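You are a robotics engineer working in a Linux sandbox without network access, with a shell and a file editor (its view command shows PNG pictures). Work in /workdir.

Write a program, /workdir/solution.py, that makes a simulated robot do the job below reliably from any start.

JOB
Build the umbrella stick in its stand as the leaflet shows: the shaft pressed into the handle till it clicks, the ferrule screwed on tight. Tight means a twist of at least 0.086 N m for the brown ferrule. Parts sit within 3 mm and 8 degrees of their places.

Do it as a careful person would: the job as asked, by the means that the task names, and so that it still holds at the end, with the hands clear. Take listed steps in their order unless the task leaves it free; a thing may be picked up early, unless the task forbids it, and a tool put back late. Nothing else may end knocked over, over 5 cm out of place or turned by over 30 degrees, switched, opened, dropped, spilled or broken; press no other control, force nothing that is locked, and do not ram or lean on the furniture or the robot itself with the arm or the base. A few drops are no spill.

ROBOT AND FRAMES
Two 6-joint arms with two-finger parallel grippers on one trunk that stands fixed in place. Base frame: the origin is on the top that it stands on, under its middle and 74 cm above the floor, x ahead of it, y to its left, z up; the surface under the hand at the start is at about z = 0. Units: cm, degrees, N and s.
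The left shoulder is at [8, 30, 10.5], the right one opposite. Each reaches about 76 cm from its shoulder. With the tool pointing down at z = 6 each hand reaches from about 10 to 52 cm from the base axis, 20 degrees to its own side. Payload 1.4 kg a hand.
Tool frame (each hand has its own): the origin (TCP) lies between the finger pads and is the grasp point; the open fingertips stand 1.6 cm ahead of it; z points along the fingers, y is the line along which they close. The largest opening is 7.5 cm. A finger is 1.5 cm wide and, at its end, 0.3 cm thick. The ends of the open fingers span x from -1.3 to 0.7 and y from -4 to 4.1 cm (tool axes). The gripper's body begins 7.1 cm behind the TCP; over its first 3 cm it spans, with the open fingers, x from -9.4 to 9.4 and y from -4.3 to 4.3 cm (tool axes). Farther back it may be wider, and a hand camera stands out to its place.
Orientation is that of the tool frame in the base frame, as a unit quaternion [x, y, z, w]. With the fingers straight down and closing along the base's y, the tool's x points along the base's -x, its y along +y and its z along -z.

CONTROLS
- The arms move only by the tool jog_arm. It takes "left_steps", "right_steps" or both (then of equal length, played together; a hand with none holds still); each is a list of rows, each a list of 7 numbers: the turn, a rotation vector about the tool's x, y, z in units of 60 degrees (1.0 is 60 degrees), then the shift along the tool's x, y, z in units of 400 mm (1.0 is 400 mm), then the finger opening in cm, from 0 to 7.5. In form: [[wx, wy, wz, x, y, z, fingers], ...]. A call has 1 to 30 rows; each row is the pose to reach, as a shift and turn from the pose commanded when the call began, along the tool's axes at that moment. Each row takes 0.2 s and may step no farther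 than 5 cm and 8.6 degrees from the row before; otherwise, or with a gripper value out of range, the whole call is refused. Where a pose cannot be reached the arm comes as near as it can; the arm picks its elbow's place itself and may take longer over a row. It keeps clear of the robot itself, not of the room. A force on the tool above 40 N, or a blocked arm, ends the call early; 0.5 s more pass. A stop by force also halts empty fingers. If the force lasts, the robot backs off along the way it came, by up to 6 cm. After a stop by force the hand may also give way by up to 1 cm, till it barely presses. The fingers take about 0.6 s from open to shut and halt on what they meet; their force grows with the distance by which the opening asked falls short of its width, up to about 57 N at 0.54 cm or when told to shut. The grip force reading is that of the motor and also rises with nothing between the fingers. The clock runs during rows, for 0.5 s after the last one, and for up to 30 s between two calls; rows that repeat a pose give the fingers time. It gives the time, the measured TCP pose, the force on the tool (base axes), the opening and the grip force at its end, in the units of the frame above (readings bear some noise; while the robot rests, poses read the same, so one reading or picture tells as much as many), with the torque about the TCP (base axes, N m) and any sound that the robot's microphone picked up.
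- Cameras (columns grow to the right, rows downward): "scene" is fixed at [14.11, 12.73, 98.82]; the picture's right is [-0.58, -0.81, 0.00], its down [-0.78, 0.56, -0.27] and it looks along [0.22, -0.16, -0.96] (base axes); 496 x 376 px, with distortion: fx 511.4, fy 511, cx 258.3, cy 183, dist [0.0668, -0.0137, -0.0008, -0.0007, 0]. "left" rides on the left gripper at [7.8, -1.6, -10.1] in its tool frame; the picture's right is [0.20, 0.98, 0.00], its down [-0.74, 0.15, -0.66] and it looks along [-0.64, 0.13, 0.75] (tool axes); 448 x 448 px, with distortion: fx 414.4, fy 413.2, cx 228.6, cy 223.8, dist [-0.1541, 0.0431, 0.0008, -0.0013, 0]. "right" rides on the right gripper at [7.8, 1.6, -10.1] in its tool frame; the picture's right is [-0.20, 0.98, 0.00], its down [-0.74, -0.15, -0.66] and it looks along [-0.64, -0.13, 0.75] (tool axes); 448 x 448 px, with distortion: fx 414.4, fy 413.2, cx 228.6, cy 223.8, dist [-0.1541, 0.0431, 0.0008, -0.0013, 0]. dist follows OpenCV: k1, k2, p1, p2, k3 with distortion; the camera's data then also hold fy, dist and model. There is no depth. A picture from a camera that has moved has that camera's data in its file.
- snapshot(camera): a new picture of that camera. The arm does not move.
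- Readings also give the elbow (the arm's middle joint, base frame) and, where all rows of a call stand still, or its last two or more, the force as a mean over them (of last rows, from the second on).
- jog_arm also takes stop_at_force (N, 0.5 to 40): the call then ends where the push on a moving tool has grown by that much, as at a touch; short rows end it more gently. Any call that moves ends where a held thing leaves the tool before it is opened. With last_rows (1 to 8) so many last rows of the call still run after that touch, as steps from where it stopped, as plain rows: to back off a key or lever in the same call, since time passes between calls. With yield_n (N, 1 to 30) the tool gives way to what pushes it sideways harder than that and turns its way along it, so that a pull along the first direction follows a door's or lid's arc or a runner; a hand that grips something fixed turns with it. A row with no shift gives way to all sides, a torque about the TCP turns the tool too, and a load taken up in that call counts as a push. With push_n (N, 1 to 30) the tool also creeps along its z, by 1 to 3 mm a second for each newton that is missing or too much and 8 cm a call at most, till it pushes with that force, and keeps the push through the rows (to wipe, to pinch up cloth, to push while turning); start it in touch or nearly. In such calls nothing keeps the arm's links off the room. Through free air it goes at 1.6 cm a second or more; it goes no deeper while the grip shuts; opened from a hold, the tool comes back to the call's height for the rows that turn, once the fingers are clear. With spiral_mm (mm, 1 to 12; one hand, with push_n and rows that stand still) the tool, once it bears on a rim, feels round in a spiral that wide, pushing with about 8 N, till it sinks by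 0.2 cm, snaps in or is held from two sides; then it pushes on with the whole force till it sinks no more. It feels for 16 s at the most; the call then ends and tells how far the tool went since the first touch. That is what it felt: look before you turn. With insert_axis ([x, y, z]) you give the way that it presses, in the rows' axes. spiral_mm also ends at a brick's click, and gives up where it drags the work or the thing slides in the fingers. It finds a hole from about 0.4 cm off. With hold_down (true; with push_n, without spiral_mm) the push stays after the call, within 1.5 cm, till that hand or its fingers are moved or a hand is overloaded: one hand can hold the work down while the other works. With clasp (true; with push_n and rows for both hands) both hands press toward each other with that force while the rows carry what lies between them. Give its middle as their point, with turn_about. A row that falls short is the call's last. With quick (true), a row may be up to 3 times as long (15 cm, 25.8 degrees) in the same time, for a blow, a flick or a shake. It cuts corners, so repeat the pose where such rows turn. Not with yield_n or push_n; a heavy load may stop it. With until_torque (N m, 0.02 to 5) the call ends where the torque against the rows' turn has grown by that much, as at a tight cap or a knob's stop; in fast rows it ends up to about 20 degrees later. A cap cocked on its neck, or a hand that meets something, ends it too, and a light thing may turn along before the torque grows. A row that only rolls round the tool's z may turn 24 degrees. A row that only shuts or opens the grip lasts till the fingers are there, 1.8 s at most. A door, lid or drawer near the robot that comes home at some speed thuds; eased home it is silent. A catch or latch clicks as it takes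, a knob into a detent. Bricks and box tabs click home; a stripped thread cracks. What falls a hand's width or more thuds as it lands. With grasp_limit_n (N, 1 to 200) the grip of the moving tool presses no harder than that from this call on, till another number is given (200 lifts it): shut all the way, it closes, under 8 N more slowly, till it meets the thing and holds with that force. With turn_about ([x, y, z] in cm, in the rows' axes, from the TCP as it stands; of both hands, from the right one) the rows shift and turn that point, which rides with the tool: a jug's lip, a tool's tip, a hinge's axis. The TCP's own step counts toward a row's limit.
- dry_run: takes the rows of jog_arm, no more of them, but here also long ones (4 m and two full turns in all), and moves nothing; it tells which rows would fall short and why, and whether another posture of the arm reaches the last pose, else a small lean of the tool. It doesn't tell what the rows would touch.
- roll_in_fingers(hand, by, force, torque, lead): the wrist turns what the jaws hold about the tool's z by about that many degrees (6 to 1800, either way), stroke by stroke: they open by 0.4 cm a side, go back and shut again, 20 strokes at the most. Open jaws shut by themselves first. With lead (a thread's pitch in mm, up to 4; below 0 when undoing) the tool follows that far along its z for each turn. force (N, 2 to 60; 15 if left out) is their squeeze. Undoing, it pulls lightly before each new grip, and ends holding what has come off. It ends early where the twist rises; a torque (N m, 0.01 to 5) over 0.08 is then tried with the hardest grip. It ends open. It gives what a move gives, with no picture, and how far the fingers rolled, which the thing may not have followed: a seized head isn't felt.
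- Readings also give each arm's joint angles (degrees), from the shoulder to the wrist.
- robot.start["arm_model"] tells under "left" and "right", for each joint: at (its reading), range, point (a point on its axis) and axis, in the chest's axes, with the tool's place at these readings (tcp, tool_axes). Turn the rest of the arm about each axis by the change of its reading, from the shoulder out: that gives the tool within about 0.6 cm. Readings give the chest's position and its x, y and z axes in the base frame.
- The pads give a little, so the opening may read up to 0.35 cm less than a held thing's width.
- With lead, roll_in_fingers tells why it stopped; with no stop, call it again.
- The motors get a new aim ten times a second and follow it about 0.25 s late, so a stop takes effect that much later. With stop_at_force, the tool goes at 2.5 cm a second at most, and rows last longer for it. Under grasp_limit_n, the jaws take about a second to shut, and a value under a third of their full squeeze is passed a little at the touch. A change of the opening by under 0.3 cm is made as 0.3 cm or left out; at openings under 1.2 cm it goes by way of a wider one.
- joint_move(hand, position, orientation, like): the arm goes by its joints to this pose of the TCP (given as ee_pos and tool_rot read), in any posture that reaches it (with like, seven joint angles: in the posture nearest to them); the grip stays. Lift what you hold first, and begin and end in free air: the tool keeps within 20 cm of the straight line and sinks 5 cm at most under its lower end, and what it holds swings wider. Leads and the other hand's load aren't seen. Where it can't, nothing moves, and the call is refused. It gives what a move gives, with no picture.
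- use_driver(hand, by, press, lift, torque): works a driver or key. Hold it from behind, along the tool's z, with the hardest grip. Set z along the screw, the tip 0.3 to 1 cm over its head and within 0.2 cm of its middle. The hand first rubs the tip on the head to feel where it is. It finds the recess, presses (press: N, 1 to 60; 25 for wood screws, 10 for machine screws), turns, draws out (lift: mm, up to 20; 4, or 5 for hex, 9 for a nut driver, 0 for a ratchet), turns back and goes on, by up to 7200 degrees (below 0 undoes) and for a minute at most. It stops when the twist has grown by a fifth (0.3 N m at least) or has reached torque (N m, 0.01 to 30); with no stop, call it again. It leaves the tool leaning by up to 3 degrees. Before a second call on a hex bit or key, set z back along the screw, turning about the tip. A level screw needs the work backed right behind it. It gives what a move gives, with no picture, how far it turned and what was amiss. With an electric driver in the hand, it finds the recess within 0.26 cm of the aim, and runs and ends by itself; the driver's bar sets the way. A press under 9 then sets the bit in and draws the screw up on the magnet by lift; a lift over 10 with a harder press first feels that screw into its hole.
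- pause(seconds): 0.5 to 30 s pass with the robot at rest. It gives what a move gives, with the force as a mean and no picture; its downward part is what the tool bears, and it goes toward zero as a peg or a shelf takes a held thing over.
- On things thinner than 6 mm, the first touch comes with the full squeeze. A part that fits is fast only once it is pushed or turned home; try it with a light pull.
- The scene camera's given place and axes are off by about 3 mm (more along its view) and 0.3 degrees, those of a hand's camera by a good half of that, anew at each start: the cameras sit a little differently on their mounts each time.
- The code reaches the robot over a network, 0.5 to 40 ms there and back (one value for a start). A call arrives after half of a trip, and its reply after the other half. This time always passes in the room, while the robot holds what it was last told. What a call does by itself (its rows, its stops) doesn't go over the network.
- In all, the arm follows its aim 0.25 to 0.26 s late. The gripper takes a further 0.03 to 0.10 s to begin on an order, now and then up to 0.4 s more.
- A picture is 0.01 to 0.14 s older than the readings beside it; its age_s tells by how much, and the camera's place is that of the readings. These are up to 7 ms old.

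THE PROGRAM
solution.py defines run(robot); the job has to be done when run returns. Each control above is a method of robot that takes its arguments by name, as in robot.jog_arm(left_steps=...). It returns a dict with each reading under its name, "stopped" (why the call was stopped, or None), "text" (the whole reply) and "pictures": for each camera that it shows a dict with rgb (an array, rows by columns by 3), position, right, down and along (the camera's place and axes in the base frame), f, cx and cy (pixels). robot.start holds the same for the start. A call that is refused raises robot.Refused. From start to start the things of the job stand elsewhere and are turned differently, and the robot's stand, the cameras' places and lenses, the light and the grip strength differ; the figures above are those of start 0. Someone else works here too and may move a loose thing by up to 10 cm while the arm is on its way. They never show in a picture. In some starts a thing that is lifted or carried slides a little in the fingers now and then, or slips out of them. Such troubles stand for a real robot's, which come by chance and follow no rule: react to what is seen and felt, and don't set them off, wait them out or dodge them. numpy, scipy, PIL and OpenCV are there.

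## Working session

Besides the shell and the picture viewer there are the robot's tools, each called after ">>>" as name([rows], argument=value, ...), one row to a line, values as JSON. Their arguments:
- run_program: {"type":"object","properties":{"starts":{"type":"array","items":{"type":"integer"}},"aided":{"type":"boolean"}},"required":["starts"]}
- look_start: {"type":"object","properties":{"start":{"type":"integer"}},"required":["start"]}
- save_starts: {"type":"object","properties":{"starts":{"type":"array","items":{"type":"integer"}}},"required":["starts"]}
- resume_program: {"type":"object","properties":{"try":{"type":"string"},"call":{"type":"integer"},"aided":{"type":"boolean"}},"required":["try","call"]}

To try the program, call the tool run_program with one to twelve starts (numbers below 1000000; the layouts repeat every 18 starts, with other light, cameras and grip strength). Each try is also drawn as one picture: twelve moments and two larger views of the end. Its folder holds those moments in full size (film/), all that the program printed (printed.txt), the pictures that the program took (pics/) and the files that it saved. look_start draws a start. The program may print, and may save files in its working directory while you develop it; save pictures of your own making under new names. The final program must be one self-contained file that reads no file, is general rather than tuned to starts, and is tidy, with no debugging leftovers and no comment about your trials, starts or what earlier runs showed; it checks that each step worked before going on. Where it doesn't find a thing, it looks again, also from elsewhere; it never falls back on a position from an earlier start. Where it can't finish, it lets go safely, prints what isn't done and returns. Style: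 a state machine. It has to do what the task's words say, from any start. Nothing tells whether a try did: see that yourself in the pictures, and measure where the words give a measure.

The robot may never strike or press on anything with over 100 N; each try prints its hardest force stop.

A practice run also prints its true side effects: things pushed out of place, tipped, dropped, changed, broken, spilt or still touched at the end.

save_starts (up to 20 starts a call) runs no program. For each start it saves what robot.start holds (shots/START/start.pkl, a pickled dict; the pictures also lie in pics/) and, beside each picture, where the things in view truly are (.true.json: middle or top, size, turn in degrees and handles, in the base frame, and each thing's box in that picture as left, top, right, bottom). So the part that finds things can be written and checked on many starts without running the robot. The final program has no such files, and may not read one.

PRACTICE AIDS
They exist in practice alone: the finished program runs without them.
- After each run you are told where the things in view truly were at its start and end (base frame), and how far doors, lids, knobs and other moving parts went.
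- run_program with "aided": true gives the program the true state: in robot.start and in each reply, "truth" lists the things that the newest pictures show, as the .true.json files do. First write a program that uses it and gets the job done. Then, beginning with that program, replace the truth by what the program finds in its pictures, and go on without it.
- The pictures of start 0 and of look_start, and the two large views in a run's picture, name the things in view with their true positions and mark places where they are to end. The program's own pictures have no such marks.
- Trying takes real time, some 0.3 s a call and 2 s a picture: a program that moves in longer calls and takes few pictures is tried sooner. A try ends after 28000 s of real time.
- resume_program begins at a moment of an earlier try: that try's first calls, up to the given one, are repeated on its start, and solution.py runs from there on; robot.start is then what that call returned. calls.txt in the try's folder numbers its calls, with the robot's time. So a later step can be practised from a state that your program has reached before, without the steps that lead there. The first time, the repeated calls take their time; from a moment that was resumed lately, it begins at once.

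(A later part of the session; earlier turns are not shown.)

```bash
cd /workdir && cat src/h_plan.py
```

```text
# ------------------------------------------------------------------------------ planning grasps

TIP = np.array([0.15, 0.0, 1.6])        # the middle of the fingers' end edge, in the tool frame
SOCKET_RIM, HANDLE_TOP, SHAFT_STEP, SHAFT_TIP = 3.25, 6.4, 17.3, 21.33      # heights in the stand

# In the leaflet's order: height of the fingertips on the part, its width there, the squeeze (N), the height of its seat.
Part = collections.namedtuple("Part", "grip width squeeze seat")
PARTS = {"handle": Part(3.6, 3.0, 25, 0.8), "shaft": Part(4.8, 0.77, 200, 3.83), "cup": Part(0.8, 3.8, 8, 6.42),
         "spring": Part(1.8, 1.2, 8, 6.7), "runner": Part(3.2, 2.26, 9, 9.3), "sleeve": Part(1.35, 1.36, 10, 13.7),
         "notch": Part(0.65, 2.36, 12, 17.32), "washer": Part(-0.25, 2.8, 7, 18.62), "rosette": Part(-0.25, 3.72, 7, 18.92),
         "cap": Part(-0.25, 3.2, 8, 19.22), "ferrule": Part(1.2, 1.6, 12, 20.03)}
LIFT = collections.defaultdict(lambda: 5.0, shaft=9.0)       # how far a part is lifted before it is carried off
HOVER = collections.defaultdict(lambda: 2.2, shaft=4.5)      # how high it arrives over what it goes into or onto
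MOUTHS = collections.defaultdict(lambda: SHAFT_TIP, handle=SOCKET_RIM, shaft=HANDLE_TOP)
REVERSIBLE = ("spring", "sleeve", "washer", "rosette")
CAPSIZING = ("cup", "runner", "notch", "cap")                # these may come to rest the wrong way up
Grasp = collections.namedtuple("Grasp", "arm hold opening rise approach")


def hold_on(name, azimuth, lean, depth=0.0, flat=False):
    """A tool pose in a part's own frame. A disc that lies flat is taken with the fingertips' lower corners."""
    rotation = leaning(azimuth, lean)
    beyond, height = 0.7 if name == "shaft" else 0.25, PARTS[name].grip
    if flat:
        beyond, height = 0.55 * np.cos(rad(lean)) - 0.12, 0.55 * np.sin(rad(lean)) + 0.1
    return pose(spin(2, azimuth) @ (beyond, 0, height) - rotation @ (TIP - depth * UP), rotation)


def release_pose(held, place):
    """The tool pose that sets a held part at a place, or a little higher if fingertips or camera would meet the table."""
    tool = place @ inverse(held.place)
    heights = carry(tool, [TIP - (0.6, 0, 0), TIP + (0.6, 0, 0), CAMERA_BALLS[-1, :3] * [1, 0, 1]])[:, 2]
    return moved(tool, UP * max(0.0, *((0.45, 0.45, 2.1) - heights)))


def lean_of(tool):
    """The fingers' lean from straight down, below zero when the camera's side is up."""
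    return deg(np.arctan2(-tool[2, 0], -tool[2, 2]))


def azimuth_of(tool):
    return heading(np.cross(tool[:3, 1], UP))


def backward(tool):
    """The shift that draws open fingers away from round the stick."""
    return -5 * unit(np.cross(tool[:3, 1], UP)) + 0.5 * UP


def squared_up(thing):
    """Turns a part's frame within its symmetry, so that its y axis is as level as can be and it points upward."""
    place = thing.place
    if thing.name in REVERSIBLE and place[2, 2] < -0.3:
        place = place @ turning_over(thing)
    yaw = heading(place[2, :2]) if abs(place[2, 2]) < 0.995 else 0.0
    return place @ pose(rotation=spin(2, 90 * round(yaw / 90) if thing.name == "handle" else yaw))


class Planner:
    """Chooses how to take a part so that it can be brought to its place."""

    def __init__(self, rig, bench):
        self.rig, self.bench = rig, bench

    def reaches(self, arm, tools, opening, skip=(), margin=2.5):
        """The arm's gaps at some tool poses with the other arm parked, or None if one is out of reach."""
        motors = [arm.chain.motors(tool, margin) for tool in tools]
        if any(q is None for q in motors):
            return None
        partner = self.bench.parked(self.rig.other(arm))
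        return np.min(self.rig.gaps(arm, np.array(motors), skip, opening, False, partner), 0)

    def stance(self, arm, name, hold, caution=1.0):
        """The part's upright pose over the stand, at height zero, in which an arm brings it to its seat best."""
        stand, seat = self.bench.things["stand"].place, PARTS[name].seat
        heights = seat if name in ("handle", "shaft") else max(seat, 10.0), MOUTHS[name] + HOVER[name]
        radial = heading(stand[:3, 3] - arm.chain.base) - azimuth_of(hold)
        yaws = radial + np.array([0, 12, -12, 25, -25, 40, -40, 55, -55])
        if name == "handle":
            yaws = sorted(heading(stand[:3, 0]) + np.arange(4) * 90, key=lambda yaw: abs(wrap(yaw - radial)))[:2]
        for yaw in yaws:
            place = pose(stand[:3, 3], spin(2, yaw))
            gaps = self.reaches(arm, [moved(place, UP * z) @ hold for z in heights], PARTS[name].width + 1,
                                ("stick", "later", "stand", name), 4 * caution)
            if gaps is not None and gaps.min() > 0.8 * caution:
                return place
        return None

    def holds(self, thing, direct):
        """Ways to take a part, each with a cost: direct ones suit its way onto the stick, the others only lift it."""
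        name, place = thing.name, squared_up(thing)
        lying, inverted, flat = bool(abs(place[2, 2]) < 0.5), place[2, 2] < -0.5, self.bench.lies_flat(thing)
        frames = [place] + [place @ turning_over(thing)] * (lying and name in REVERSIBLE)
        azimuths = range(0, 360, 90 if name == "handle" or lying else 12)
        if inverted:
            leans = {} if direct else {-35: 0, -29: 1, 0: 4, 30: 4}
        elif lying:
            leans = {60: 0, 56: 0.3, 64: 0.6, 72: 1.2, 80: 1.8, 90: 2.4} if direct else {56: 0, 90: 1, -90: 1, 75: 1.3, -75: 1.3, 105: 1.3, -105: 1.3}
        elif direct:
            leans = {57: 0, 60: 0.5, 54: 0.5} if name == "shaft" else {38: flat, 32: 0.6, 44: 0.6 + flat}
        else:
            leans = {15: 0, 30: 0.3, 0: 0.5, -8: 0.8, -15: 1, -28: 1.5, 45: 1.5, 58: 2}
        depths = (0.3, 0, -0.2) if lying else (0,) if flat else (0, -0.25)
        for frame, azimuth, lean, depth in itertools.product(frames, azimuths, leans, depths):
            hold = hold_on(name, azimuth, lean, depth, flat)
            if inverted:
                hold = turning_over(thing) @ moved(hold, UP * (0.5 - PARTS[name].grip))
            tool = frame @ hold
            if -36 < lean_of(tool) < 62 and abs(tool[2, 1]) < 0.3:
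                yield leans[lean] + 4 * abs(tool[2, 1]) - 3 * depth, frame, hold

    def grasp(self, thing, direct=True, least=0.1):
        """The best grasp of a part that leaves a least gap, or None. Sets the part's frame to suit."""
        name, options = thing.name, []
        self.bench.mind_clutter(middle_of(thing))
        for (cost, frame, hold), arm in itertools.product(self.holds(thing, direct), self.rig.arms):
            q = arm.chain.motors(frame @ hold, 4.0)
            if q is not None:
                options.append((cost + (q[5] / 70) ** 2 + 8 / arm.chain.room(q), arm, frame, hold))
        skip = [name] + ["holder"] * (name == "shaft") + ["stick"] * self.bench.is_mounted(thing) + ["later"] * (name == "handle")
        sunk = self.bench.support(name, middle_of(thing)) - carry(thing.place, thing.shape.points)[:, 2].min()
        best, fits = None, {}
        for cost, arm, frame, hold in sorted(options, key=lambda option: option[0]):
            if best is not None and cost > best[0]:
                break
            tool = moved(frame @ hold, UP * max(sunk, 0.0))
            rise = -5.5 * tool[:3, 2] + UP if name == "shaft" and frame[2, 2] > 0.5 else 4.5 * UP - 2 * tool[:3, 2]
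            for spare in (1.7, 1.0):
                opening = PARTS[name].width + spare
                tools = [moved(tool, rise * share) for share in (0, 0.18, 0.55, 1)] + [moved(tool, LIFT[name] * UP)]
                gaps = self.reaches(arm, tools, opening, skip)
                if gaps is None or gaps.min() < least:
                    continue
                key = arm.hand, round(lean_of(hold))
                if direct and key not in fits:
                    fits[key] = self.stance(arm, name, hold) is not None
                total = cost + 5 * max(0, 1.0 - gaps[1:].min()) + 6 * max(0, 0.25 - gaps[0]) + 1.7 - spare
                if fits.get(key, True) and (best is None or total < best[0]):
                    roomy = self.reaches(arm, tools[2:4], OPEN, skip).min() > 1.2
                    best = total, frame, Grasp(arm, hold, opening, rise, OPEN if roomy else opening)
        if best is None:
            return None
        thing.place = best[1]
        return best[2]

    def will_be_free(self, thing):
        """Whether a hand will get at a part when the stick stands."""
        self.rig.obstacles["later"] = [prism(self.bench.things["stand"].place, radius=2.0, top=SHAFT_TIP)]
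        try:
            return self.grasp(thing.at(thing.place)) is not None
        finally:
            del self.rig.obstacles["later"]

    def free_spots(self):
        """Places on the bare table with room all round, the roomiest first."""
        grid = np.mgrid[14:49:2, -24:33:2, 0:1].reshape(3, -1).T.astype(float)
        grid = grid[self.bench.open_table(grid, 5.0)]
        others = [p for key, group in self.rig.obstacles.items() if key != "clutter" for p in group]
        others += [prism(pose(cell), radius=1.3, top=3) for cell in self.bench.clutter]
        room = np.minimum(prism_distance(grid, others).min(1), norm(grid - self.bench.things["stand"].place[:3, 3], axis=1) - 7)
        spots = []
        for k in np.argsort(0.05 * norm(grid - (30, 0, 0), axis=1) - np.minimum(room, 6)):
            if room[k] > 2.5 and all(norm(grid[k] - spot) > 3 for spot in spots):
                spots.append(grid[k])
        return spots[:12]

    def resting_place(self, arm):
        """Where to put the held part down, upright if it can be done, so that it can be taken for mounting.

        A part that was upside down is let go on its side, from where it topples; failing that, it is only moved.
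        """
        held, fallback, upright = arm.load, None, lean_of(inverse(arm.load.place))
        leans = [lean for lean in (upright, upright - 90 * np.sign(upright), wrap(upright + 180)) if -37 < lean < 62]
        leans = [61, 55] if 135 < upright < 160 else leans
        for lean, spot in itertools.product(leans, self.free_spots()):
            self.bench.mind_clutter(spot)
            for swerve in sorted(range(-165, 181, 45 if lean == upright else 15), key=abs):
                rotation = leaning(heading(spot - arm.chain.base) + swerve, lean) @ held.place[:3, :3]
                centre = spot - UP * ((held.shape.points - held.shape.middle) @ rotation[2]).min()
                place = pose(centre - rotation @ held.shape.middle, rotation)
                tool = release_pose(held, place)
                gaps = self.reaches(arm, [tool, moved(tool, 6 * UP)], PARTS[held.name].width + 1.4)
                if gaps is not None and gaps.min() > 0.1:
                    fallback = place if fallback is None else fallback
                    if all(self.will_be_free(Thing(held.name, moved(place, rotation=spin(2, error), about=centre)))
                           for error in (0, -9, 9)):
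                        return place
        if fallback is None:
            raise Trouble("there is no room to put it down")
        return fallback
```

```bash
cd /workdir && sed -n 1,330p src/i_job.py
```

```text
# ---------------------------------------------------------------------------------- the job

State = enum.Enum("State", "WAKE SURVEY NEXT FIND PICK SET_ASIDE SEAT INSERT PRESS THREAD SCREW CHECK REGRIP RECOVER FINISH")
MOUNTING = {"handle": State.SEAT, "shaft": State.INSERT}
FASTENING = {"shaft": State.PRESS, "ferrule": State.SCREW}
SEEN = collections.defaultdict(lambda: 0.43, ferrule=0.35)       # score from which a part counts as seen on the stand
TIGHT = 0.086               # N m that the ferrule needs
SURPLUS = 0.07              # N m by which the measured twists of the last strokes have to pass that in all
PATIENCE = 7                # troubles that are put up with for one part


class Job:
    """The state machine. Each state is the method of its name and returns the state that follows."""

    def __init__(self, robot):
        self.rig = Rig(robot)
        self.bench = Bench(self.rig)
        self.planner = Planner(self.rig, self.bench)
        self.todo, self.name = list(PARTS), None
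        self.arm, self.direct = self.rig.right, True
        self.target = None
        self.at_stand = self.joined = self.fastened = False
        self.troubles, self.set_asides, self.cramped = (collections.Counter() for _ in range(3))
        self.unseen, self.doubts = set(), []

    def work(self, state=State.WAKE):
        while state is not None:
            self.rig.log("==", state.name, self.name)  #DBG
            self.rig.tag = f"{state.name} {self.name}"  #DBG
            if hasattr(self.rig, "calls"): _checkpoint(self, state)  #DBG
            if STOP_AFTER and STOP_AFTER == (state.name, self.name): return  #DBG
            try:
                state = getattr(self, state.name.lower())()
            except Exception as trouble:
                self.rig.log("TROUBLE", trouble, "" if isinstance(trouble, Trouble) else __import__("traceback").format_exc())  #DBG
                print(f"{(self.name or 'survey').capitalize()}: {trouble}.")
                self.troubles[self.name] += 1
                state = State.RECOVER if self.troubles[self.name] <= PATIENCE else State.FINISH

    # -- getting to know the table

    def wake(self):
        """Lifts both hands straight up, clear of anything that may stand near them, and finds the stand and the boards."""
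        self.rig.reset()
        self.bench.things.clear()
        first = self.bench.scene()
        for arm in self.rig.arms:
            x, y, z = arm.tool[:3, 3]
            path = [arm.chain.motors(pose([x, y, h], leaning(0, np.interp(h, [13, 16, 25], [0, 14, 40]))), -3)
                    for h in np.linspace(z + 1, 25, 12)]
            if z < 20 and lean_of(arm.tool) < 10:
                self.rig.follow(arm, [q for q in path if q is not None], 1.5)
                self.rig.regain(arm)
        self.rig.obstacles["shaft"] = [prism(pose([35, 0, 0]), (20, 34), top=18.6)]
        self.bench.overview(first)
        self.bench.find_fixtures(thorough=bool(self.troubles))
        return State.SURVEY

    def survey(self):
        """Calibrates the arms and finds every part."""
        bench = self.bench
        bench.calibrate()
        tour = list(bench.views)
        if not bench.find_holder():
            raise Trouble("the shaft is not to be seen")
        for name in SEARCH_ORDER:
            bench.search(name, tour)
        bench.find_clutter()
        return State.NEXT

    def next(self):
        """Chooses the next part; first comes any that lies so that the stick would bar the way to it."""
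        if not self.todo:
            return State.FINISH
        self.name, self.direct = self.todo[0], True
        self.at_stand = self.joined = self.fastened = False
        for name in self.todo[2:] if "shaft" in self.todo else ():
            thing = self.bench.things.get(name)
            if thing and tilt_of(thing) > 20 and not self.set_asides[name] and not self.planner.will_be_free(thing):
                self.set_asides[name] += 1
                if self.planner.grasp(thing, False):
                    self.name, self.direct = name, False
                    break
        return State.PICK if self.name in self.bench.things else State.FIND

    def find(self):
        """Looks for a part that is not where it was: from above first, then with the hands' cameras."""
        bench, name = self.bench, self.name
        bench.overview()
        bench.follow_boards()
        bench.forget(name)
        if name == "shaft" and bench.find_holder() or bench.search(name):
            self.direct = name == self.todo[0]
            bench.find_clutter()
            return State.PICK
        if name not in self.unseen:
            raise Trouble("it is not to be seen")
        return self.take_on_trust()

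    # -- taking a part and putting it down

    def glance(self, view, thing, reach):
        """Corrects a resting part's bearing from one picture. Returns whether the picture shows it."""
        screens = self.bench.screens(thing.name, middle_of(thing))
        before, camera, tilt = thing.place, view.pose, 1.0 if tilt_of(thing) > 3 else 1e-3
        score = [locate([view], thing, (span, span, span), screens)[0] for span in (reach, 0.25)][-1]
        self.rig.log("wall", right_wall([view], thing)) if thing.name in ("spring", "sleeve") else None  #DBG
        score *= right_wall([view], thing) ** 2
        fit([view], {thing: [1e-3, 1e-3, 1e-3, tilt, tilt, 3], view: [1e-3, 1e-3, 1e-3, 0.4, 0.4, 0.4]}, screens)
        shift = carry(camera @ inverse(view.pose), middle_of(thing)) - carry(before, thing.shape.middle)
        shift -= unit(middle_of(thing) - view.eye) * (shift @ unit(middle_of(thing) - view.eye))
        self.rig.log("glance", _record("glance", [view], [thing]), round(score, 2), shift, turn_of(thing.place[:3, :3] @ before[:3, :3].T), _truth(self.rig, thing.name))  #DBG
        thing.place = moved(thing.place, carry(before, thing.shape.middle) + shift - middle_of(thing))
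        return score > 0.14

    def make_room(self, thing):
        """Turns to the nearest loose neighbour of a part that no hand can get at."""
        near = [(norm(middle_of(other) - middle_of(thing)), name) for name, other in self.bench.things.items()
                if name in self.todo and name not in (thing.name, "shaft", *DISCS) and self.set_asides[name] < 2]
        for distance, name in sorted(near):
            if distance < 12 and self.planner.grasp(self.bench.things[name], False):
                self.set_asides[name] += 1
                self.name, self.direct = name, False
                return State.PICK
        self.bench.forget(thing.name)
        self.cramped[thing.name] += 1
        raise Trouble("no hand can get at it")

    def pick(self):
        """Takes the part: so that it can be mounted if that can be done, or else so as to set it aside."""
        rig, name = self.rig, self.name
        thing, part = self.bench.things[name], PARTS[name]
        least, self.at_stand = max(0.1 - 0.2 * self.cramped[name], -0.5), self.bench.is_mounted(thing)
        rig.leeway = min(0.6 * self.cramped[name], 1.8)
        grasp = self.planner.grasp(thing, self.direct, least)
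        if grasp is None and self.direct:
            grasp, self.direct = self.planner.grasp(thing, False, least), False
        if grasp is None:
            return self.make_room(thing)
        arm = self.arm = grasp.arm
        rig.log("grasp", arm.hand, self.direct, grasp.approach, "lean %.0f world %.0f az %.0f open %.1f" % (lean_of(grasp.hold), lean_of(thing.place @ grasp.hold), azimuth_of(thing.place @ grasp.hold), grasp.opening), thing.place[:3, 3])  #DBG
        self.bench.park(rig.other(arm))
        rig.set_grip(arm, grasp.approach)
        rig.travel(arm, arm.chain.motors(moved(thing.place @ grasp.hold, grasp.rise), 0.5))
        expected, views = middle_of(thing), []
        for share, reach in ((0.7, 0.6), (0.35, 0.5)):
            rig.slide(arm, moved(thing.place @ grasp.hold, share * grasp.rise), 0.8)
            views.append(rig.snapshot(arm))
            if not (self.glance(views[-1], thing, reach) and norm(middle_of(thing) - expected) < 1.3 or self.at_stand):
                self.bench.misses[name].append(expected)
                raise Trouble("it is not where it was seen")
            if arm.grip > grasp.opening:
                rig.set_grip(arm, grasp.opening)
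        if name in CAPSIZING and self.troubles[name] and not self.at_stand and is_other_way_up(views, thing):
            thing.place = thing.place @ turning_over(thing)
            rig.draw(arm, grasp.rise, 0.8)
            return self.pick_again()
        goal = thing.place @ grasp.hold
        rig.slide(arm, goal, 0.5)
        rig.settle(arm, goal, TIP, (0.12, 0.12, 1.5, 2.0), tries=8)
        if self.bench.lies_flat(thing):
            self.sink(0.45, arm.tool[:3, 3])
        rig.squeeze(arm, part.squeeze)
        rig.log("gripped", arm.opening, STATES[-1][1][arm.hand][4])  #DBG
        if abs(arm.opening - part.width + 0.05) > 0.3:
            raise Trouble("the fingers did not close on it")
        held = arm.load = Thing(name, inverse(arm.tool) @ thing.place, arm)
        axis = held.place[:3, 2]
        held.place = moved(held.place, rotation=swing(axis, axis * [1, 0, 1]), about=carry(held.place, UP * part.grip))
        held.place[1, 3] = 0
        self.bench.forget(name)
        self.unseen.discard(name)
        rig.draw(arm, LIFT[name] * UP, 0.6)
        view = rig.snapshot(arm)  #DBG
        rig.log("lifted", _record("lifted", [view], [held]), arm.opening, round(locate([view], held.at(held.place), (0.4, 0.2, 0.4))[0], 2), _truth(rig, name))  #DBG
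        self.check_hold()
        return MOUNTING.get(name, State.THREAD) if self.direct else State.SET_ASIDE

    def pick_again(self):
        self.troubles[self.name] += 1
        self.direct = self.name == self.todo[0]
        return State.PICK if self.troubles[self.name] <= PATIENCE else State.FINISH

    def check_hold(self):
        if self.arm.opening < max(PARTS[self.name].width - 0.9, 0.35):
            self.arm.load = None
            raise Trouble("it slipped out of the fingers")

    def let_go(self, spare=1.4):
        """Opens the fingers and draws the hand away: backward from the stand, upward from the table."""
        rig, arm = self.rig, self.arm
        rig.set_grip(arm, min(OPEN, PARTS[self.name].width + spare))
        arm.load, tool = None, arm.tool
        rig.draw(arm, backward(tool) if self.at_stand else 4.5 * UP - 2 * tool[:3, 2], 0.8)

    def put_down(self):
        """Sets the held part on a free spot of the table, and returns that spot."""
        rig, arm = self.rig, self.arm
        place = self.planner.resting_place(arm)
        goal = release_pose(arm.load, place)
        rig.log("resting place", place[:3, 3], place[:3, 2], lean_of(goal))  #DBG
        self.bench.park(rig.other(arm))
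        self.bench.mind_clutter(place[:3, 3])
        rig.travel(arm, arm.chain.motors(moved(goal, 6 * UP), 0.5))
        self.at_stand = False
        self.check_hold()
        rig.slide(arm, moved(goal, 0.8 * UP), 0.6)
        rig.slide(arm, moved(goal, -0.2 * UP), 0.3, learn=False)
        self.let_go()
        self.bench.note(self.name, Thing(self.name, place))
        return middle_of(self.bench.things[self.name])

    def set_aside(self):
        """Puts the part where it is easier to take, and looks at how it has come to rest."""
        bench, name = self.bench, self.name
        self.set_asides[name] += 1
        if self.set_asides[name] > PATIENCE:
            return State.FINISH
        point = self.put_down()
        bench.views, bench.tried = [], []
        score, thing = bench.verify(name, point, True)
        if score < LIKENESS[name]:
            raise Trouble("it did not stay where it was put")
        bench.note(name, thing)
        return State.NEXT

    # -- bringing a part to the stand

    def mounted(self, *more):
        """The things that are in the stand, and some more, each where it belongs."""
        stand = self.bench.things["stand"].place
        return [Thing(name, stand @ pose(UP * part.seat)) for name, part in PARTS.items() if name not in self.todo or name in more]

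    def built(self):
        """What the next part goes into or onto, as one thing with the stand's frame."""
        stand, names = self.bench.things["stand"], [thing.name for thing in self.mounted()]
        names = [name for name in names[1:] if name != "spring"] or names
        lofts = [loft + UP * PARTS[name].seat for name in names for loft in SHAPES[name].lofts]
        return Thing("stand", stand.place, shape=Shape(*(lofts or stand.shape.lofts)))

    def foot(self):
        return (self.arm.tool @ self.arm.load.place)[:3, 3]

    def height(self):
        """How high the held part's foot is in the stand."""
        return carry(inverse(self.target.place), self.foot())[2]

    def mate(self, level, offset=(0, 0, 0)):
        """The tool pose that has the held part in line with the target, its foot at a level."""
        held, target = self.arm.load, self.target.place
        now = (self.arm.tool @ held.place)[:3, :3]
        rotation = swing(now[:, 2], target[:3, 2]) @ now
        if self.name == "handle":
            rotation = spin(2, wrap(heading(target[:3, 0]) - heading(rotation[:, 0]), 90)) @ rotation
        return pose(carry(target, UP * level) + offset, rotation) @ inverse(held.place)

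    def bring(self):
        """Carries the part over the stand, and sets the other hand's camera to watch it meet its target."""
        rig, arm, helper, level = self.rig, self.arm, self.rig.other(self.arm), MOUTHS[self.name]
        self.target, hold = self.built(), inverse(arm.load.place)
        self.bench.mind_clutter(self.target.place[:3, 3])
        stances = (self.planner.stance(arm, self.name, hold, caution) for caution in (1.0, 0.4))
        stance = next((stance for stance in stances if stance is not None), None)
        if stance is None:
            self.direct = False
            raise Trouble("it sits in the fingers so that it cannot be brought to the stand")
        rig.travel(arm, arm.chain.motors(moved(stance, UP * (level + HOVER[self.name])) @ hold, 0.5))
        self.check_hold()
        self.at_stand = True
        working = arm.chain.motors(moved(stance, UP * level) @ hold, 0.5)
        bearing, point = azimuth_of(stance @ hold) - 90 * arm.chain.side, stance[:3, 3] + UP * (level + 0.5)
        helper.grip = OPEN
        rig.travel(helper, self.bench.vantage(helper, point, bearing, 50 if level > 10 else 38, 20, working)[1])
        for gap in np.arange(HOVER[self.name] - 1.6, 0, -2.3):
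            self.measure(0.8)
            rig.slide(arm, self.mate(level + gap), 0.5)

    def measure(self, reach=0.3):
        """Finds the held part and its target in both hands' pictures."""
        rig, held, target = self.rig, self.arm.load, self.target
        self.check_hold()
        views = [rig.snapshot(self.arm), rig.snapshot(rig.other(self.arm))]
        before = held.place, target.place  #DBG
        target.shape.middle = UP * self.height()
        score = track(views, held, target, reach)
        rig.log("measure", _record("measure", views, [held, target]), round(score, 2), "held", held.place[:3, 3] - before[0][:3, 3], turn_of(held.place[:3, :3] @ before[0][:3, :3].T)[1].round(1), "target", carry(target.place, UP * self.height()) - carry(before[1], UP * self.height()), (target.place[:2, 2] * 57.3).round(1),  #DBG
                "rel", carry(inverse(target.place), self.foot()), "tilt %.1f" % angle_between((self.arm.tool @ held.place)[:3, 2], target.place[:3, 2]), _truth(rig, held.name))  #DBG
        if score < 0.12:
            raise Trouble("it is not to be seen in the fingers")
        if norm((target.place - self.bench.things["stand"].place) @ [*target.shape.middle, 1]) > 1.6:
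            raise Trouble("the cameras lost sight of the stick")

    def course(self, point):
        """How a point of the hand moves for each cm that it rises by the shoulder alone."""
        way = self.arm.chain.twists(self.arm.links, point)[:3, 1]
        return way / way[2]

    def line_up(self, level, gap, play, offset):
        """Brings the foot to a gap over a level, so that sinking by the shoulder alone takes it into its target.

        A part that will not go there rests on something, and is lifted for a better look.
        """
        arm = self.arm
        within = np.array([play, 0.6 * gap, 1.3, 1.5 if self.name == "handle" else 10])
        for attempt in range(5):
            self.measure(0.6 if attempt == 0 else 0.3)
            course, foot = self.course(self.foot()), arm.load.place[:3, 3]
            goal = self.mate(level, offset + gap * course)
            if self.rig.settle(arm, goal, foot, within * (1.3 + 0.15 * attempt), course, 0) <= 1:
                return
            if self.rig.settle(arm, goal, foot, within, course, 8) > 7:
                self.rig.slide(arm, moved(arm.tool, 1.8 * UP), 0.4, learn=False)

    def sink(self, depth, point):
        """Lowers a point of the hand by the shoulder alone, which moves it straighter than all joints together do."""
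        arm = self.arm
        q = arm.q  #DBG
        aims, slope = np.tile(arm.q + arm.rest, (6, 1)), arm.chain.twists(arm.links, point)[2, 1]
        aims[:, 1] = arm.q[1] + arm.lag[1, 1] - depth / slope * np.array([0.3, 0.55, 0.8, 1, 1, 1])
        self.rig.send(arm, aims)
        self.rig.log("sank", round(depth, 2), "dq", arm.q - q, arm.force)  #DBG

    def enter(self, level, play):
        """Gets the part's foot past an edge at a level; when it catches, lifts it and aims anew, a little beside."""
        for attempt in range(6):
            offset = 0.5 * play * min(attempt, 4) * spin(2, 137 * attempt)[:, 0]
            self.line_up(level, 0.45 if self.name in ("shaft", "spring") else 0.33, play, offset)
            upright = self.target.place
```

```bash
cd /workdir && sed -n 330,600p src/i_job.py
```

```text
            upright = self.target.place
            self.sink(self.height() - level + 0.85, self.foot())
            self.measure(0.8)
            height, beside = self.height(), norm(carry(inverse(self.target.place), self.foot())[:2])
            self.target.place = upright
            self.rig.log("enter", attempt, "depth %.2f beside %.2f" % (level - height, beside))  #DBG
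            if height < level - 0.35 and (beside < 0.33 or self.joined):
                self.joined = True
                return True
            self.rig.slide(self.arm, self.mate(level + 0.55), 0.3, learn=False)
        return False

    def lower(self, level):
        """Leads the part down along its target step by step; where it binds, tries again a little beside."""
        rig, binds = self.rig, 0
        while self.height() > level + 0.35 and binds < 4:
            start, upright = self.height(), self.target.place
            goal = max(level, start - (1.2 if binds else 1.8))
            rig.slide(self.arm, self.mate(goal), 0.4, learn=False)
            rig.log("lowered", "%.2f for %.2f" % (self.height(), goal), carry(inverse(upright), self.foot())[:2])  #DBG
            if self.height() > goal + min(0.6, 0.6 * (start - goal)):
                binds += 1
                self.measure(0.8)
                self.joined = self.height() < MOUTHS[self.name] - 0.6
                self.target.place = upright
                if not self.joined:
                    raise Trouble("it catches at the very start")
                relieved = self.mate(self.height() + 0.3, 0.12 * spin(2, 137 * binds)[:, 0])
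                rig.slide(self.arm, relieved, 0.3, learn=False)
                rig.settle(self.arm, relieved, self.arm.load.place[:3, 3], (0.1, 0.2, 1.3, 3.0), tries=5)

    # -- mounting

    def seat(self):
        """Sets the handle into the stand's socket."""
        self.bring()
        if not self.enter(SOCKET_RIM, 0.08):
            raise Trouble("it does not go into the socket")
        self.lower(PARTS["handle"].seat - 0.1)
        self.let_go()
        return State.CHECK

    def insert(self):
        """Stands the shaft in the handle's hole."""
        self.bring()
        if not self.enter(HANDLE_TOP, 0.05):
            raise Trouble("it does not go into the handle")
        self.lower(PARTS["shaft"].seat + 0.1)
        self.rig.set_grip(self.arm, 3.0)
        self.arm.load = None
        return State.PRESS

    def press(self):
        """Takes the shaft higher up with the hand nearly upright, and presses it straight down till it clicks."""
        rig, arm, base = self.rig, self.arm, self.target.place[:3, 3]
        azimuth = heading(base - arm.chain.base)
        tools = [pose(base + UP * z - leaning(azimuth, lean) @ (0, 0, 0.3), leaning(azimuth, lean))
                 for z, lean in ((12.3, 55), (14.8, 40), (14.8, 28), (14.0, 15))]
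        for tool in tools[:-1]:
            rig.slide(arm, tool, 1.0)
        rig.heard = ""
        for strongest in (24, 30, 36):
            rig.slide(arm, tools[-1], 1.0)
            rig.settle(arm, tools[-1], within=(0.12, 0.3, 1.0, 3.0), tries=5)
            rig.squeeze(arm, 200)
            if arm.opening < 0.4:
                raise Trouble("it does not stand in the handle")
            q, top = arm.q, arm.tool[2, 3]
            per_newton = -deg(arm.chain.twists(arm.links, base + 5 * UP)[2]) / 100 / STIFFNESS
            for force in np.linspace(6, strongest, 6):
                aim = q + arm.rest + per_newton * force
                rig.send(arm, [(arm.aim + aim) / 2, aim, aim])
                rig.log("press", force, (top - arm.tool[2, 3]).round(2), arm.force)  #DBG
                if rig.clicked() or arm.tool[2, 3] < top - 1.0:
                    break
            rig.send(arm, np.linspace(arm.aim, arm.q + arm.rest, 5)[1:])
            rig.set_grip(arm, 3.0)
            if rig.clicked():
                break
        else:
            self.doubts.append("the shaft gave no click")
        self.fastened = True
        for tool in tools[-2:0:-1]:
            rig.slide(arm, tool, 1.0)
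        self.let_go(2.2)
        return State.CHECK

    def thread(self):
        """Puts a part over the shaft's tip and leads it down as far as the hand can follow."""
        part = PARTS[self.name]
        self.bring()
        if not self.enter(SHAFT_TIP, 0.05 if part.seat > SHAFT_STEP else 0.07):
            raise Trouble("it does not go over the tip")
        if self.name == "ferrule":
            self.rig.set_grip(self.arm, 3.8)
            self.arm.load = None
            return State.SCREW
        if part.seat < SHAFT_STEP:
            self.lower(SHAFT_STEP + 0.6)
        if part.seat > SHAFT_STEP or self.enter(SHAFT_STEP, 0.04):
            room = 7.1 / max(np.cos(rad(lean_of(self.arm.tool))), 0.1)
            self.lower(max(part.seat + 0.8, SHAFT_TIP - room - part.grip, 10.0))
        self.let_go()
        return State.CHECK

    def swing_round(self, azimuth, speed, sink=0.0):
        """Swings the hand about the stick's axis, to an azimuth that counts from the line to its shoulder."""
        arm, centre = self.arm, carry(self.target.place, UP * (PARTS["ferrule"].seat + 0.1 - sink))
        radial = heading(centre - arm.chain.base)
        now = wrap(azimuth_of(arm.tool) - radial)
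        path = [arm.chain.motors(pose(centre) @ hold_on("ferrule", radial + a, 40), 0)
                for a in np.linspace(now, azimuth, int(abs(azimuth - now) / 5) + 2)[1:]]
        if any(q is None for q in path):
            raise Trouble("the hand cannot swing round the stick")
        self.rig.follow(arm, path, speed, learn=False)
        return arm.torque[2] + np.cross(arm.tool[:3, 3] - centre, arm.force)[2] / 100

    def stroke(self, squeeze, stops=(10, -10, -30, -45)):
        """Turns the ferrule on by a quarter, unless it slips in the fingers. Returns the mean torque at some stops."""
        self.swing_round(45, 4.0)
        self.rig.squeeze(self.arm, squeeze)
        if self.arm.opening < 1.0:
            self.joined = False
            raise Trouble("it is not on the tip")
        torques = [self.swing_round(azimuth, 3.0, 0.35) for azimuth in stops]
        self.rig.snapshot(self.arm) if len(stops) > 1 else None  #DBG
        self.rig.log("stroke", squeeze, np.array(torques), np.mean(torques).round(3), STATES[-1][1][self.arm.hand][4], _truth(self.rig, "ferrule"), _truth(self.rig, "shaft"))  #DBG
        self.rig.set_grip(self.arm, 3.8)
        return np.mean(torques)

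    def screw(self):
        """Screws the ferrule on. The fingers are the torque limiter, and the twist is what they bear beyond free running."""
        rig, arm = self.rig, self.arm
        self.bench.park(rig.other(arm))
        rig.slide(arm, pose(carry(self.target.place, UP * (PARTS["ferrule"].seat + 0.4))) @ hold_on("ferrule", azimuth_of(arm.tool), 40))
        for _ in range(9):
            self.stroke(8, [-45])
        free = np.mean([self.stroke(8) for _ in range(4)])
        squeeze, twists, surplus = 36, [0.0], 0.0
        while surplus < SURPLUS and len(twists) < 24:
            twists.append(self.stroke(squeeze) - free)
            surplus = max(0.0, surplus + twists[-1] - TIGHT)
            if min(twists[-2:]) > 0.05 and np.mean(twists[-2:]) < TIGHT + SURPLUS / 5:
                squeeze = min(squeeze + 5, 66)
        print(f"Ferrule: twist {max(twists[-2:]):.2f} N m.")
        rig.log("twists", np.array(twists))  #DBG
        if surplus < SURPLUS:
            self.doubts.append("the ferrule did not come tight")
        self.fastened = True
        self.swing_round(-8, 4.0)
        rig.squeeze(arm, 12)
        self.swing_round(4, 0.8, 0.4)
        rig.snapshot(arm), rig.log("turned back", _truth(rig, "ferrule"), _truth(rig, "shaft"))  #DBG
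        self.let_go()
        return State.CHECK

    # -- checking and recovering

    def seen_on_stand(self, views, level):
        """How clearly the best of some pictures shows the part on the stand's axis, its foot at a level."""
        scores = [0.0]
        for view in views:
            stick = self.built()
            thing = Thing(self.name, stick.place @ pose(UP * level))
            stick.shape.middle = UP * level + thing.shape.middle
            locate([view], stick, (0.8, 0.8, 0.3), [thing], edge_chart)
            edges, colour = (locate([view], thing.at(stick.place @ pose(UP * level)), (0.25,) * 3, [stick], charting)[0]
                             for charting in (edge_chart, colour_chart))
            scores.append(edges * colour ** 0.25)
        self.rig.log("on stand", round(level, 2), np.array(scores[1:]), _record("check", views, [thing, stick]), _truth(self.rig, self.name), _truth(self.rig, "handle"))  #DBG
        return max(scores)

    def check(self):
        """Looks whether the part has reached its seat; one that hangs higher up is taken off and put on again."""
        bench, name, seat = self.bench, self.name, PARTS[self.name].seat
        stand, threaded, self.joined = bench.things["stand"].place, self.joined and name not in MOUNTING, False
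        views, bench.views, bench.tried = [self.rig.snapshot(arm) for arm in self.rig.arms], [], []
        self.rig.obstacles["stick"] = [p for thing in self.mounted(name) for p in footprint(thing)]
        seated = self.seen_on_stand(views, seat)
        for _ in range(3):
            if seated < SEEN[name] and bench.look(carry(stand, UP * seat + SHAPES[name].middle), 24, 35):
                seated = max(seated, self.seen_on_stand(bench.views[-1:], seat))
        if seated >= SEEN[name]:
            return State.REGRIP if name in FASTENING and not self.fastened else self.tick_off()
        if self.fastened:
            return self.take_on_trust()
        low, high = {"handle": (1.4, SOCKET_RIM), "shaft": (4.4, HANDLE_TOP)}.get(name, (max(seat + 0.6, SHAFT_STEP), SHAFT_TIP))
        score, level = max((self.seen_on_stand(views + bench.views, level), level) for level in np.arange(low, high + 0.3, 0.5))
        if score > (max(seated + 0.08, 0.3) if threaded else SEEN[name]):
            bench.note(name, Thing(name, stand @ pose(UP * level)))
            return self.pick_again()
        self.unseen.add(name)
        raise Trouble("it is not to be seen on the stand")

    def take_on_trust(self):
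        self.doubts.append(f"the {self.name} was let go on the stick but not seen there")
        return self.tick_off()

    def tick_off(self):
        self.todo.remove(self.name)
        self.bench.forget(self.name)
        return State.NEXT

    def regrip(self):
        """Brings the open fingers back round a part that stands in its place but is not yet fast."""
        rig, arm = self.rig, self.arm
        foot = carry(self.target.place, UP * (PARTS[self.name].seat + 0.4))
        tool = pose(foot) @ hold_on(self.name, heading(foot - arm.chain.base), 55 if self.name == "shaft" else 40)
        self.bench.park(rig.other(arm))
        rig.set_grip(arm, 3.8)
        rig.travel(arm, arm.chain.motors(moved(tool, backward(tool)), 0.5))
        rig.slide(arm, tool)
        self.joined = True
        return FASTENING[self.name]

    def recover(self):
        """Gets the hand free after a trouble, and chooses how to go on."""
        arm = self.arm
        if self.name is None:
            for arm in self.rig.arms:
                self.bench.park(arm)
            return State.WAKE
        if arm.load is not None:
            self.check_hold()
        self.bench.park(self.rig.other(arm))
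        if arm.load is None or self.joined:
            self.let_go()
            return State.CHECK if self.at_stand and self.name not in self.unseen else State.FIND
        self.rig.draw(arm, 2 * UP, 0.5)
        again = self.direct and (self.troubles[self.name] % 2 or self.name in ("shaft", *DISCS))
        return MOUNTING.get(self.name, State.THREAD) if again else State.SET_ASIDE

    def finish(self):
        """Lets go of whatever is held, takes the hands away, and says what is not done."""
        steps = [self.let_go if self.joined else self.put_down] * (self.arm.load is not None)
        steps += [functools.partial(self.rig.set_grip, self.arm, OPEN)] * (self.arm.grip < 1)
        for step in steps + [functools.partial(self.bench.park, arm) for arm in self.rig.arms]:
            try:
                step()
            except Exception as trouble:
                print(f"Clearing the hands: {trouble}.")
        undone = [f"the {name} is not on the stick" for name in self.todo] + self.doubts
        print(f"Not done: {'; '.join(undone)}." if undone else "The umbrella stick is built.")


def run(robot):
    # DBG-BEGIN
    try:
        if RESUME:
            job, state = _resume(robot, RESUME)
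            return job.work(state)
        return Job(robot).work()
    finally:
        _dump(robot)
    # DBG-END
    Job(robot).work()
```

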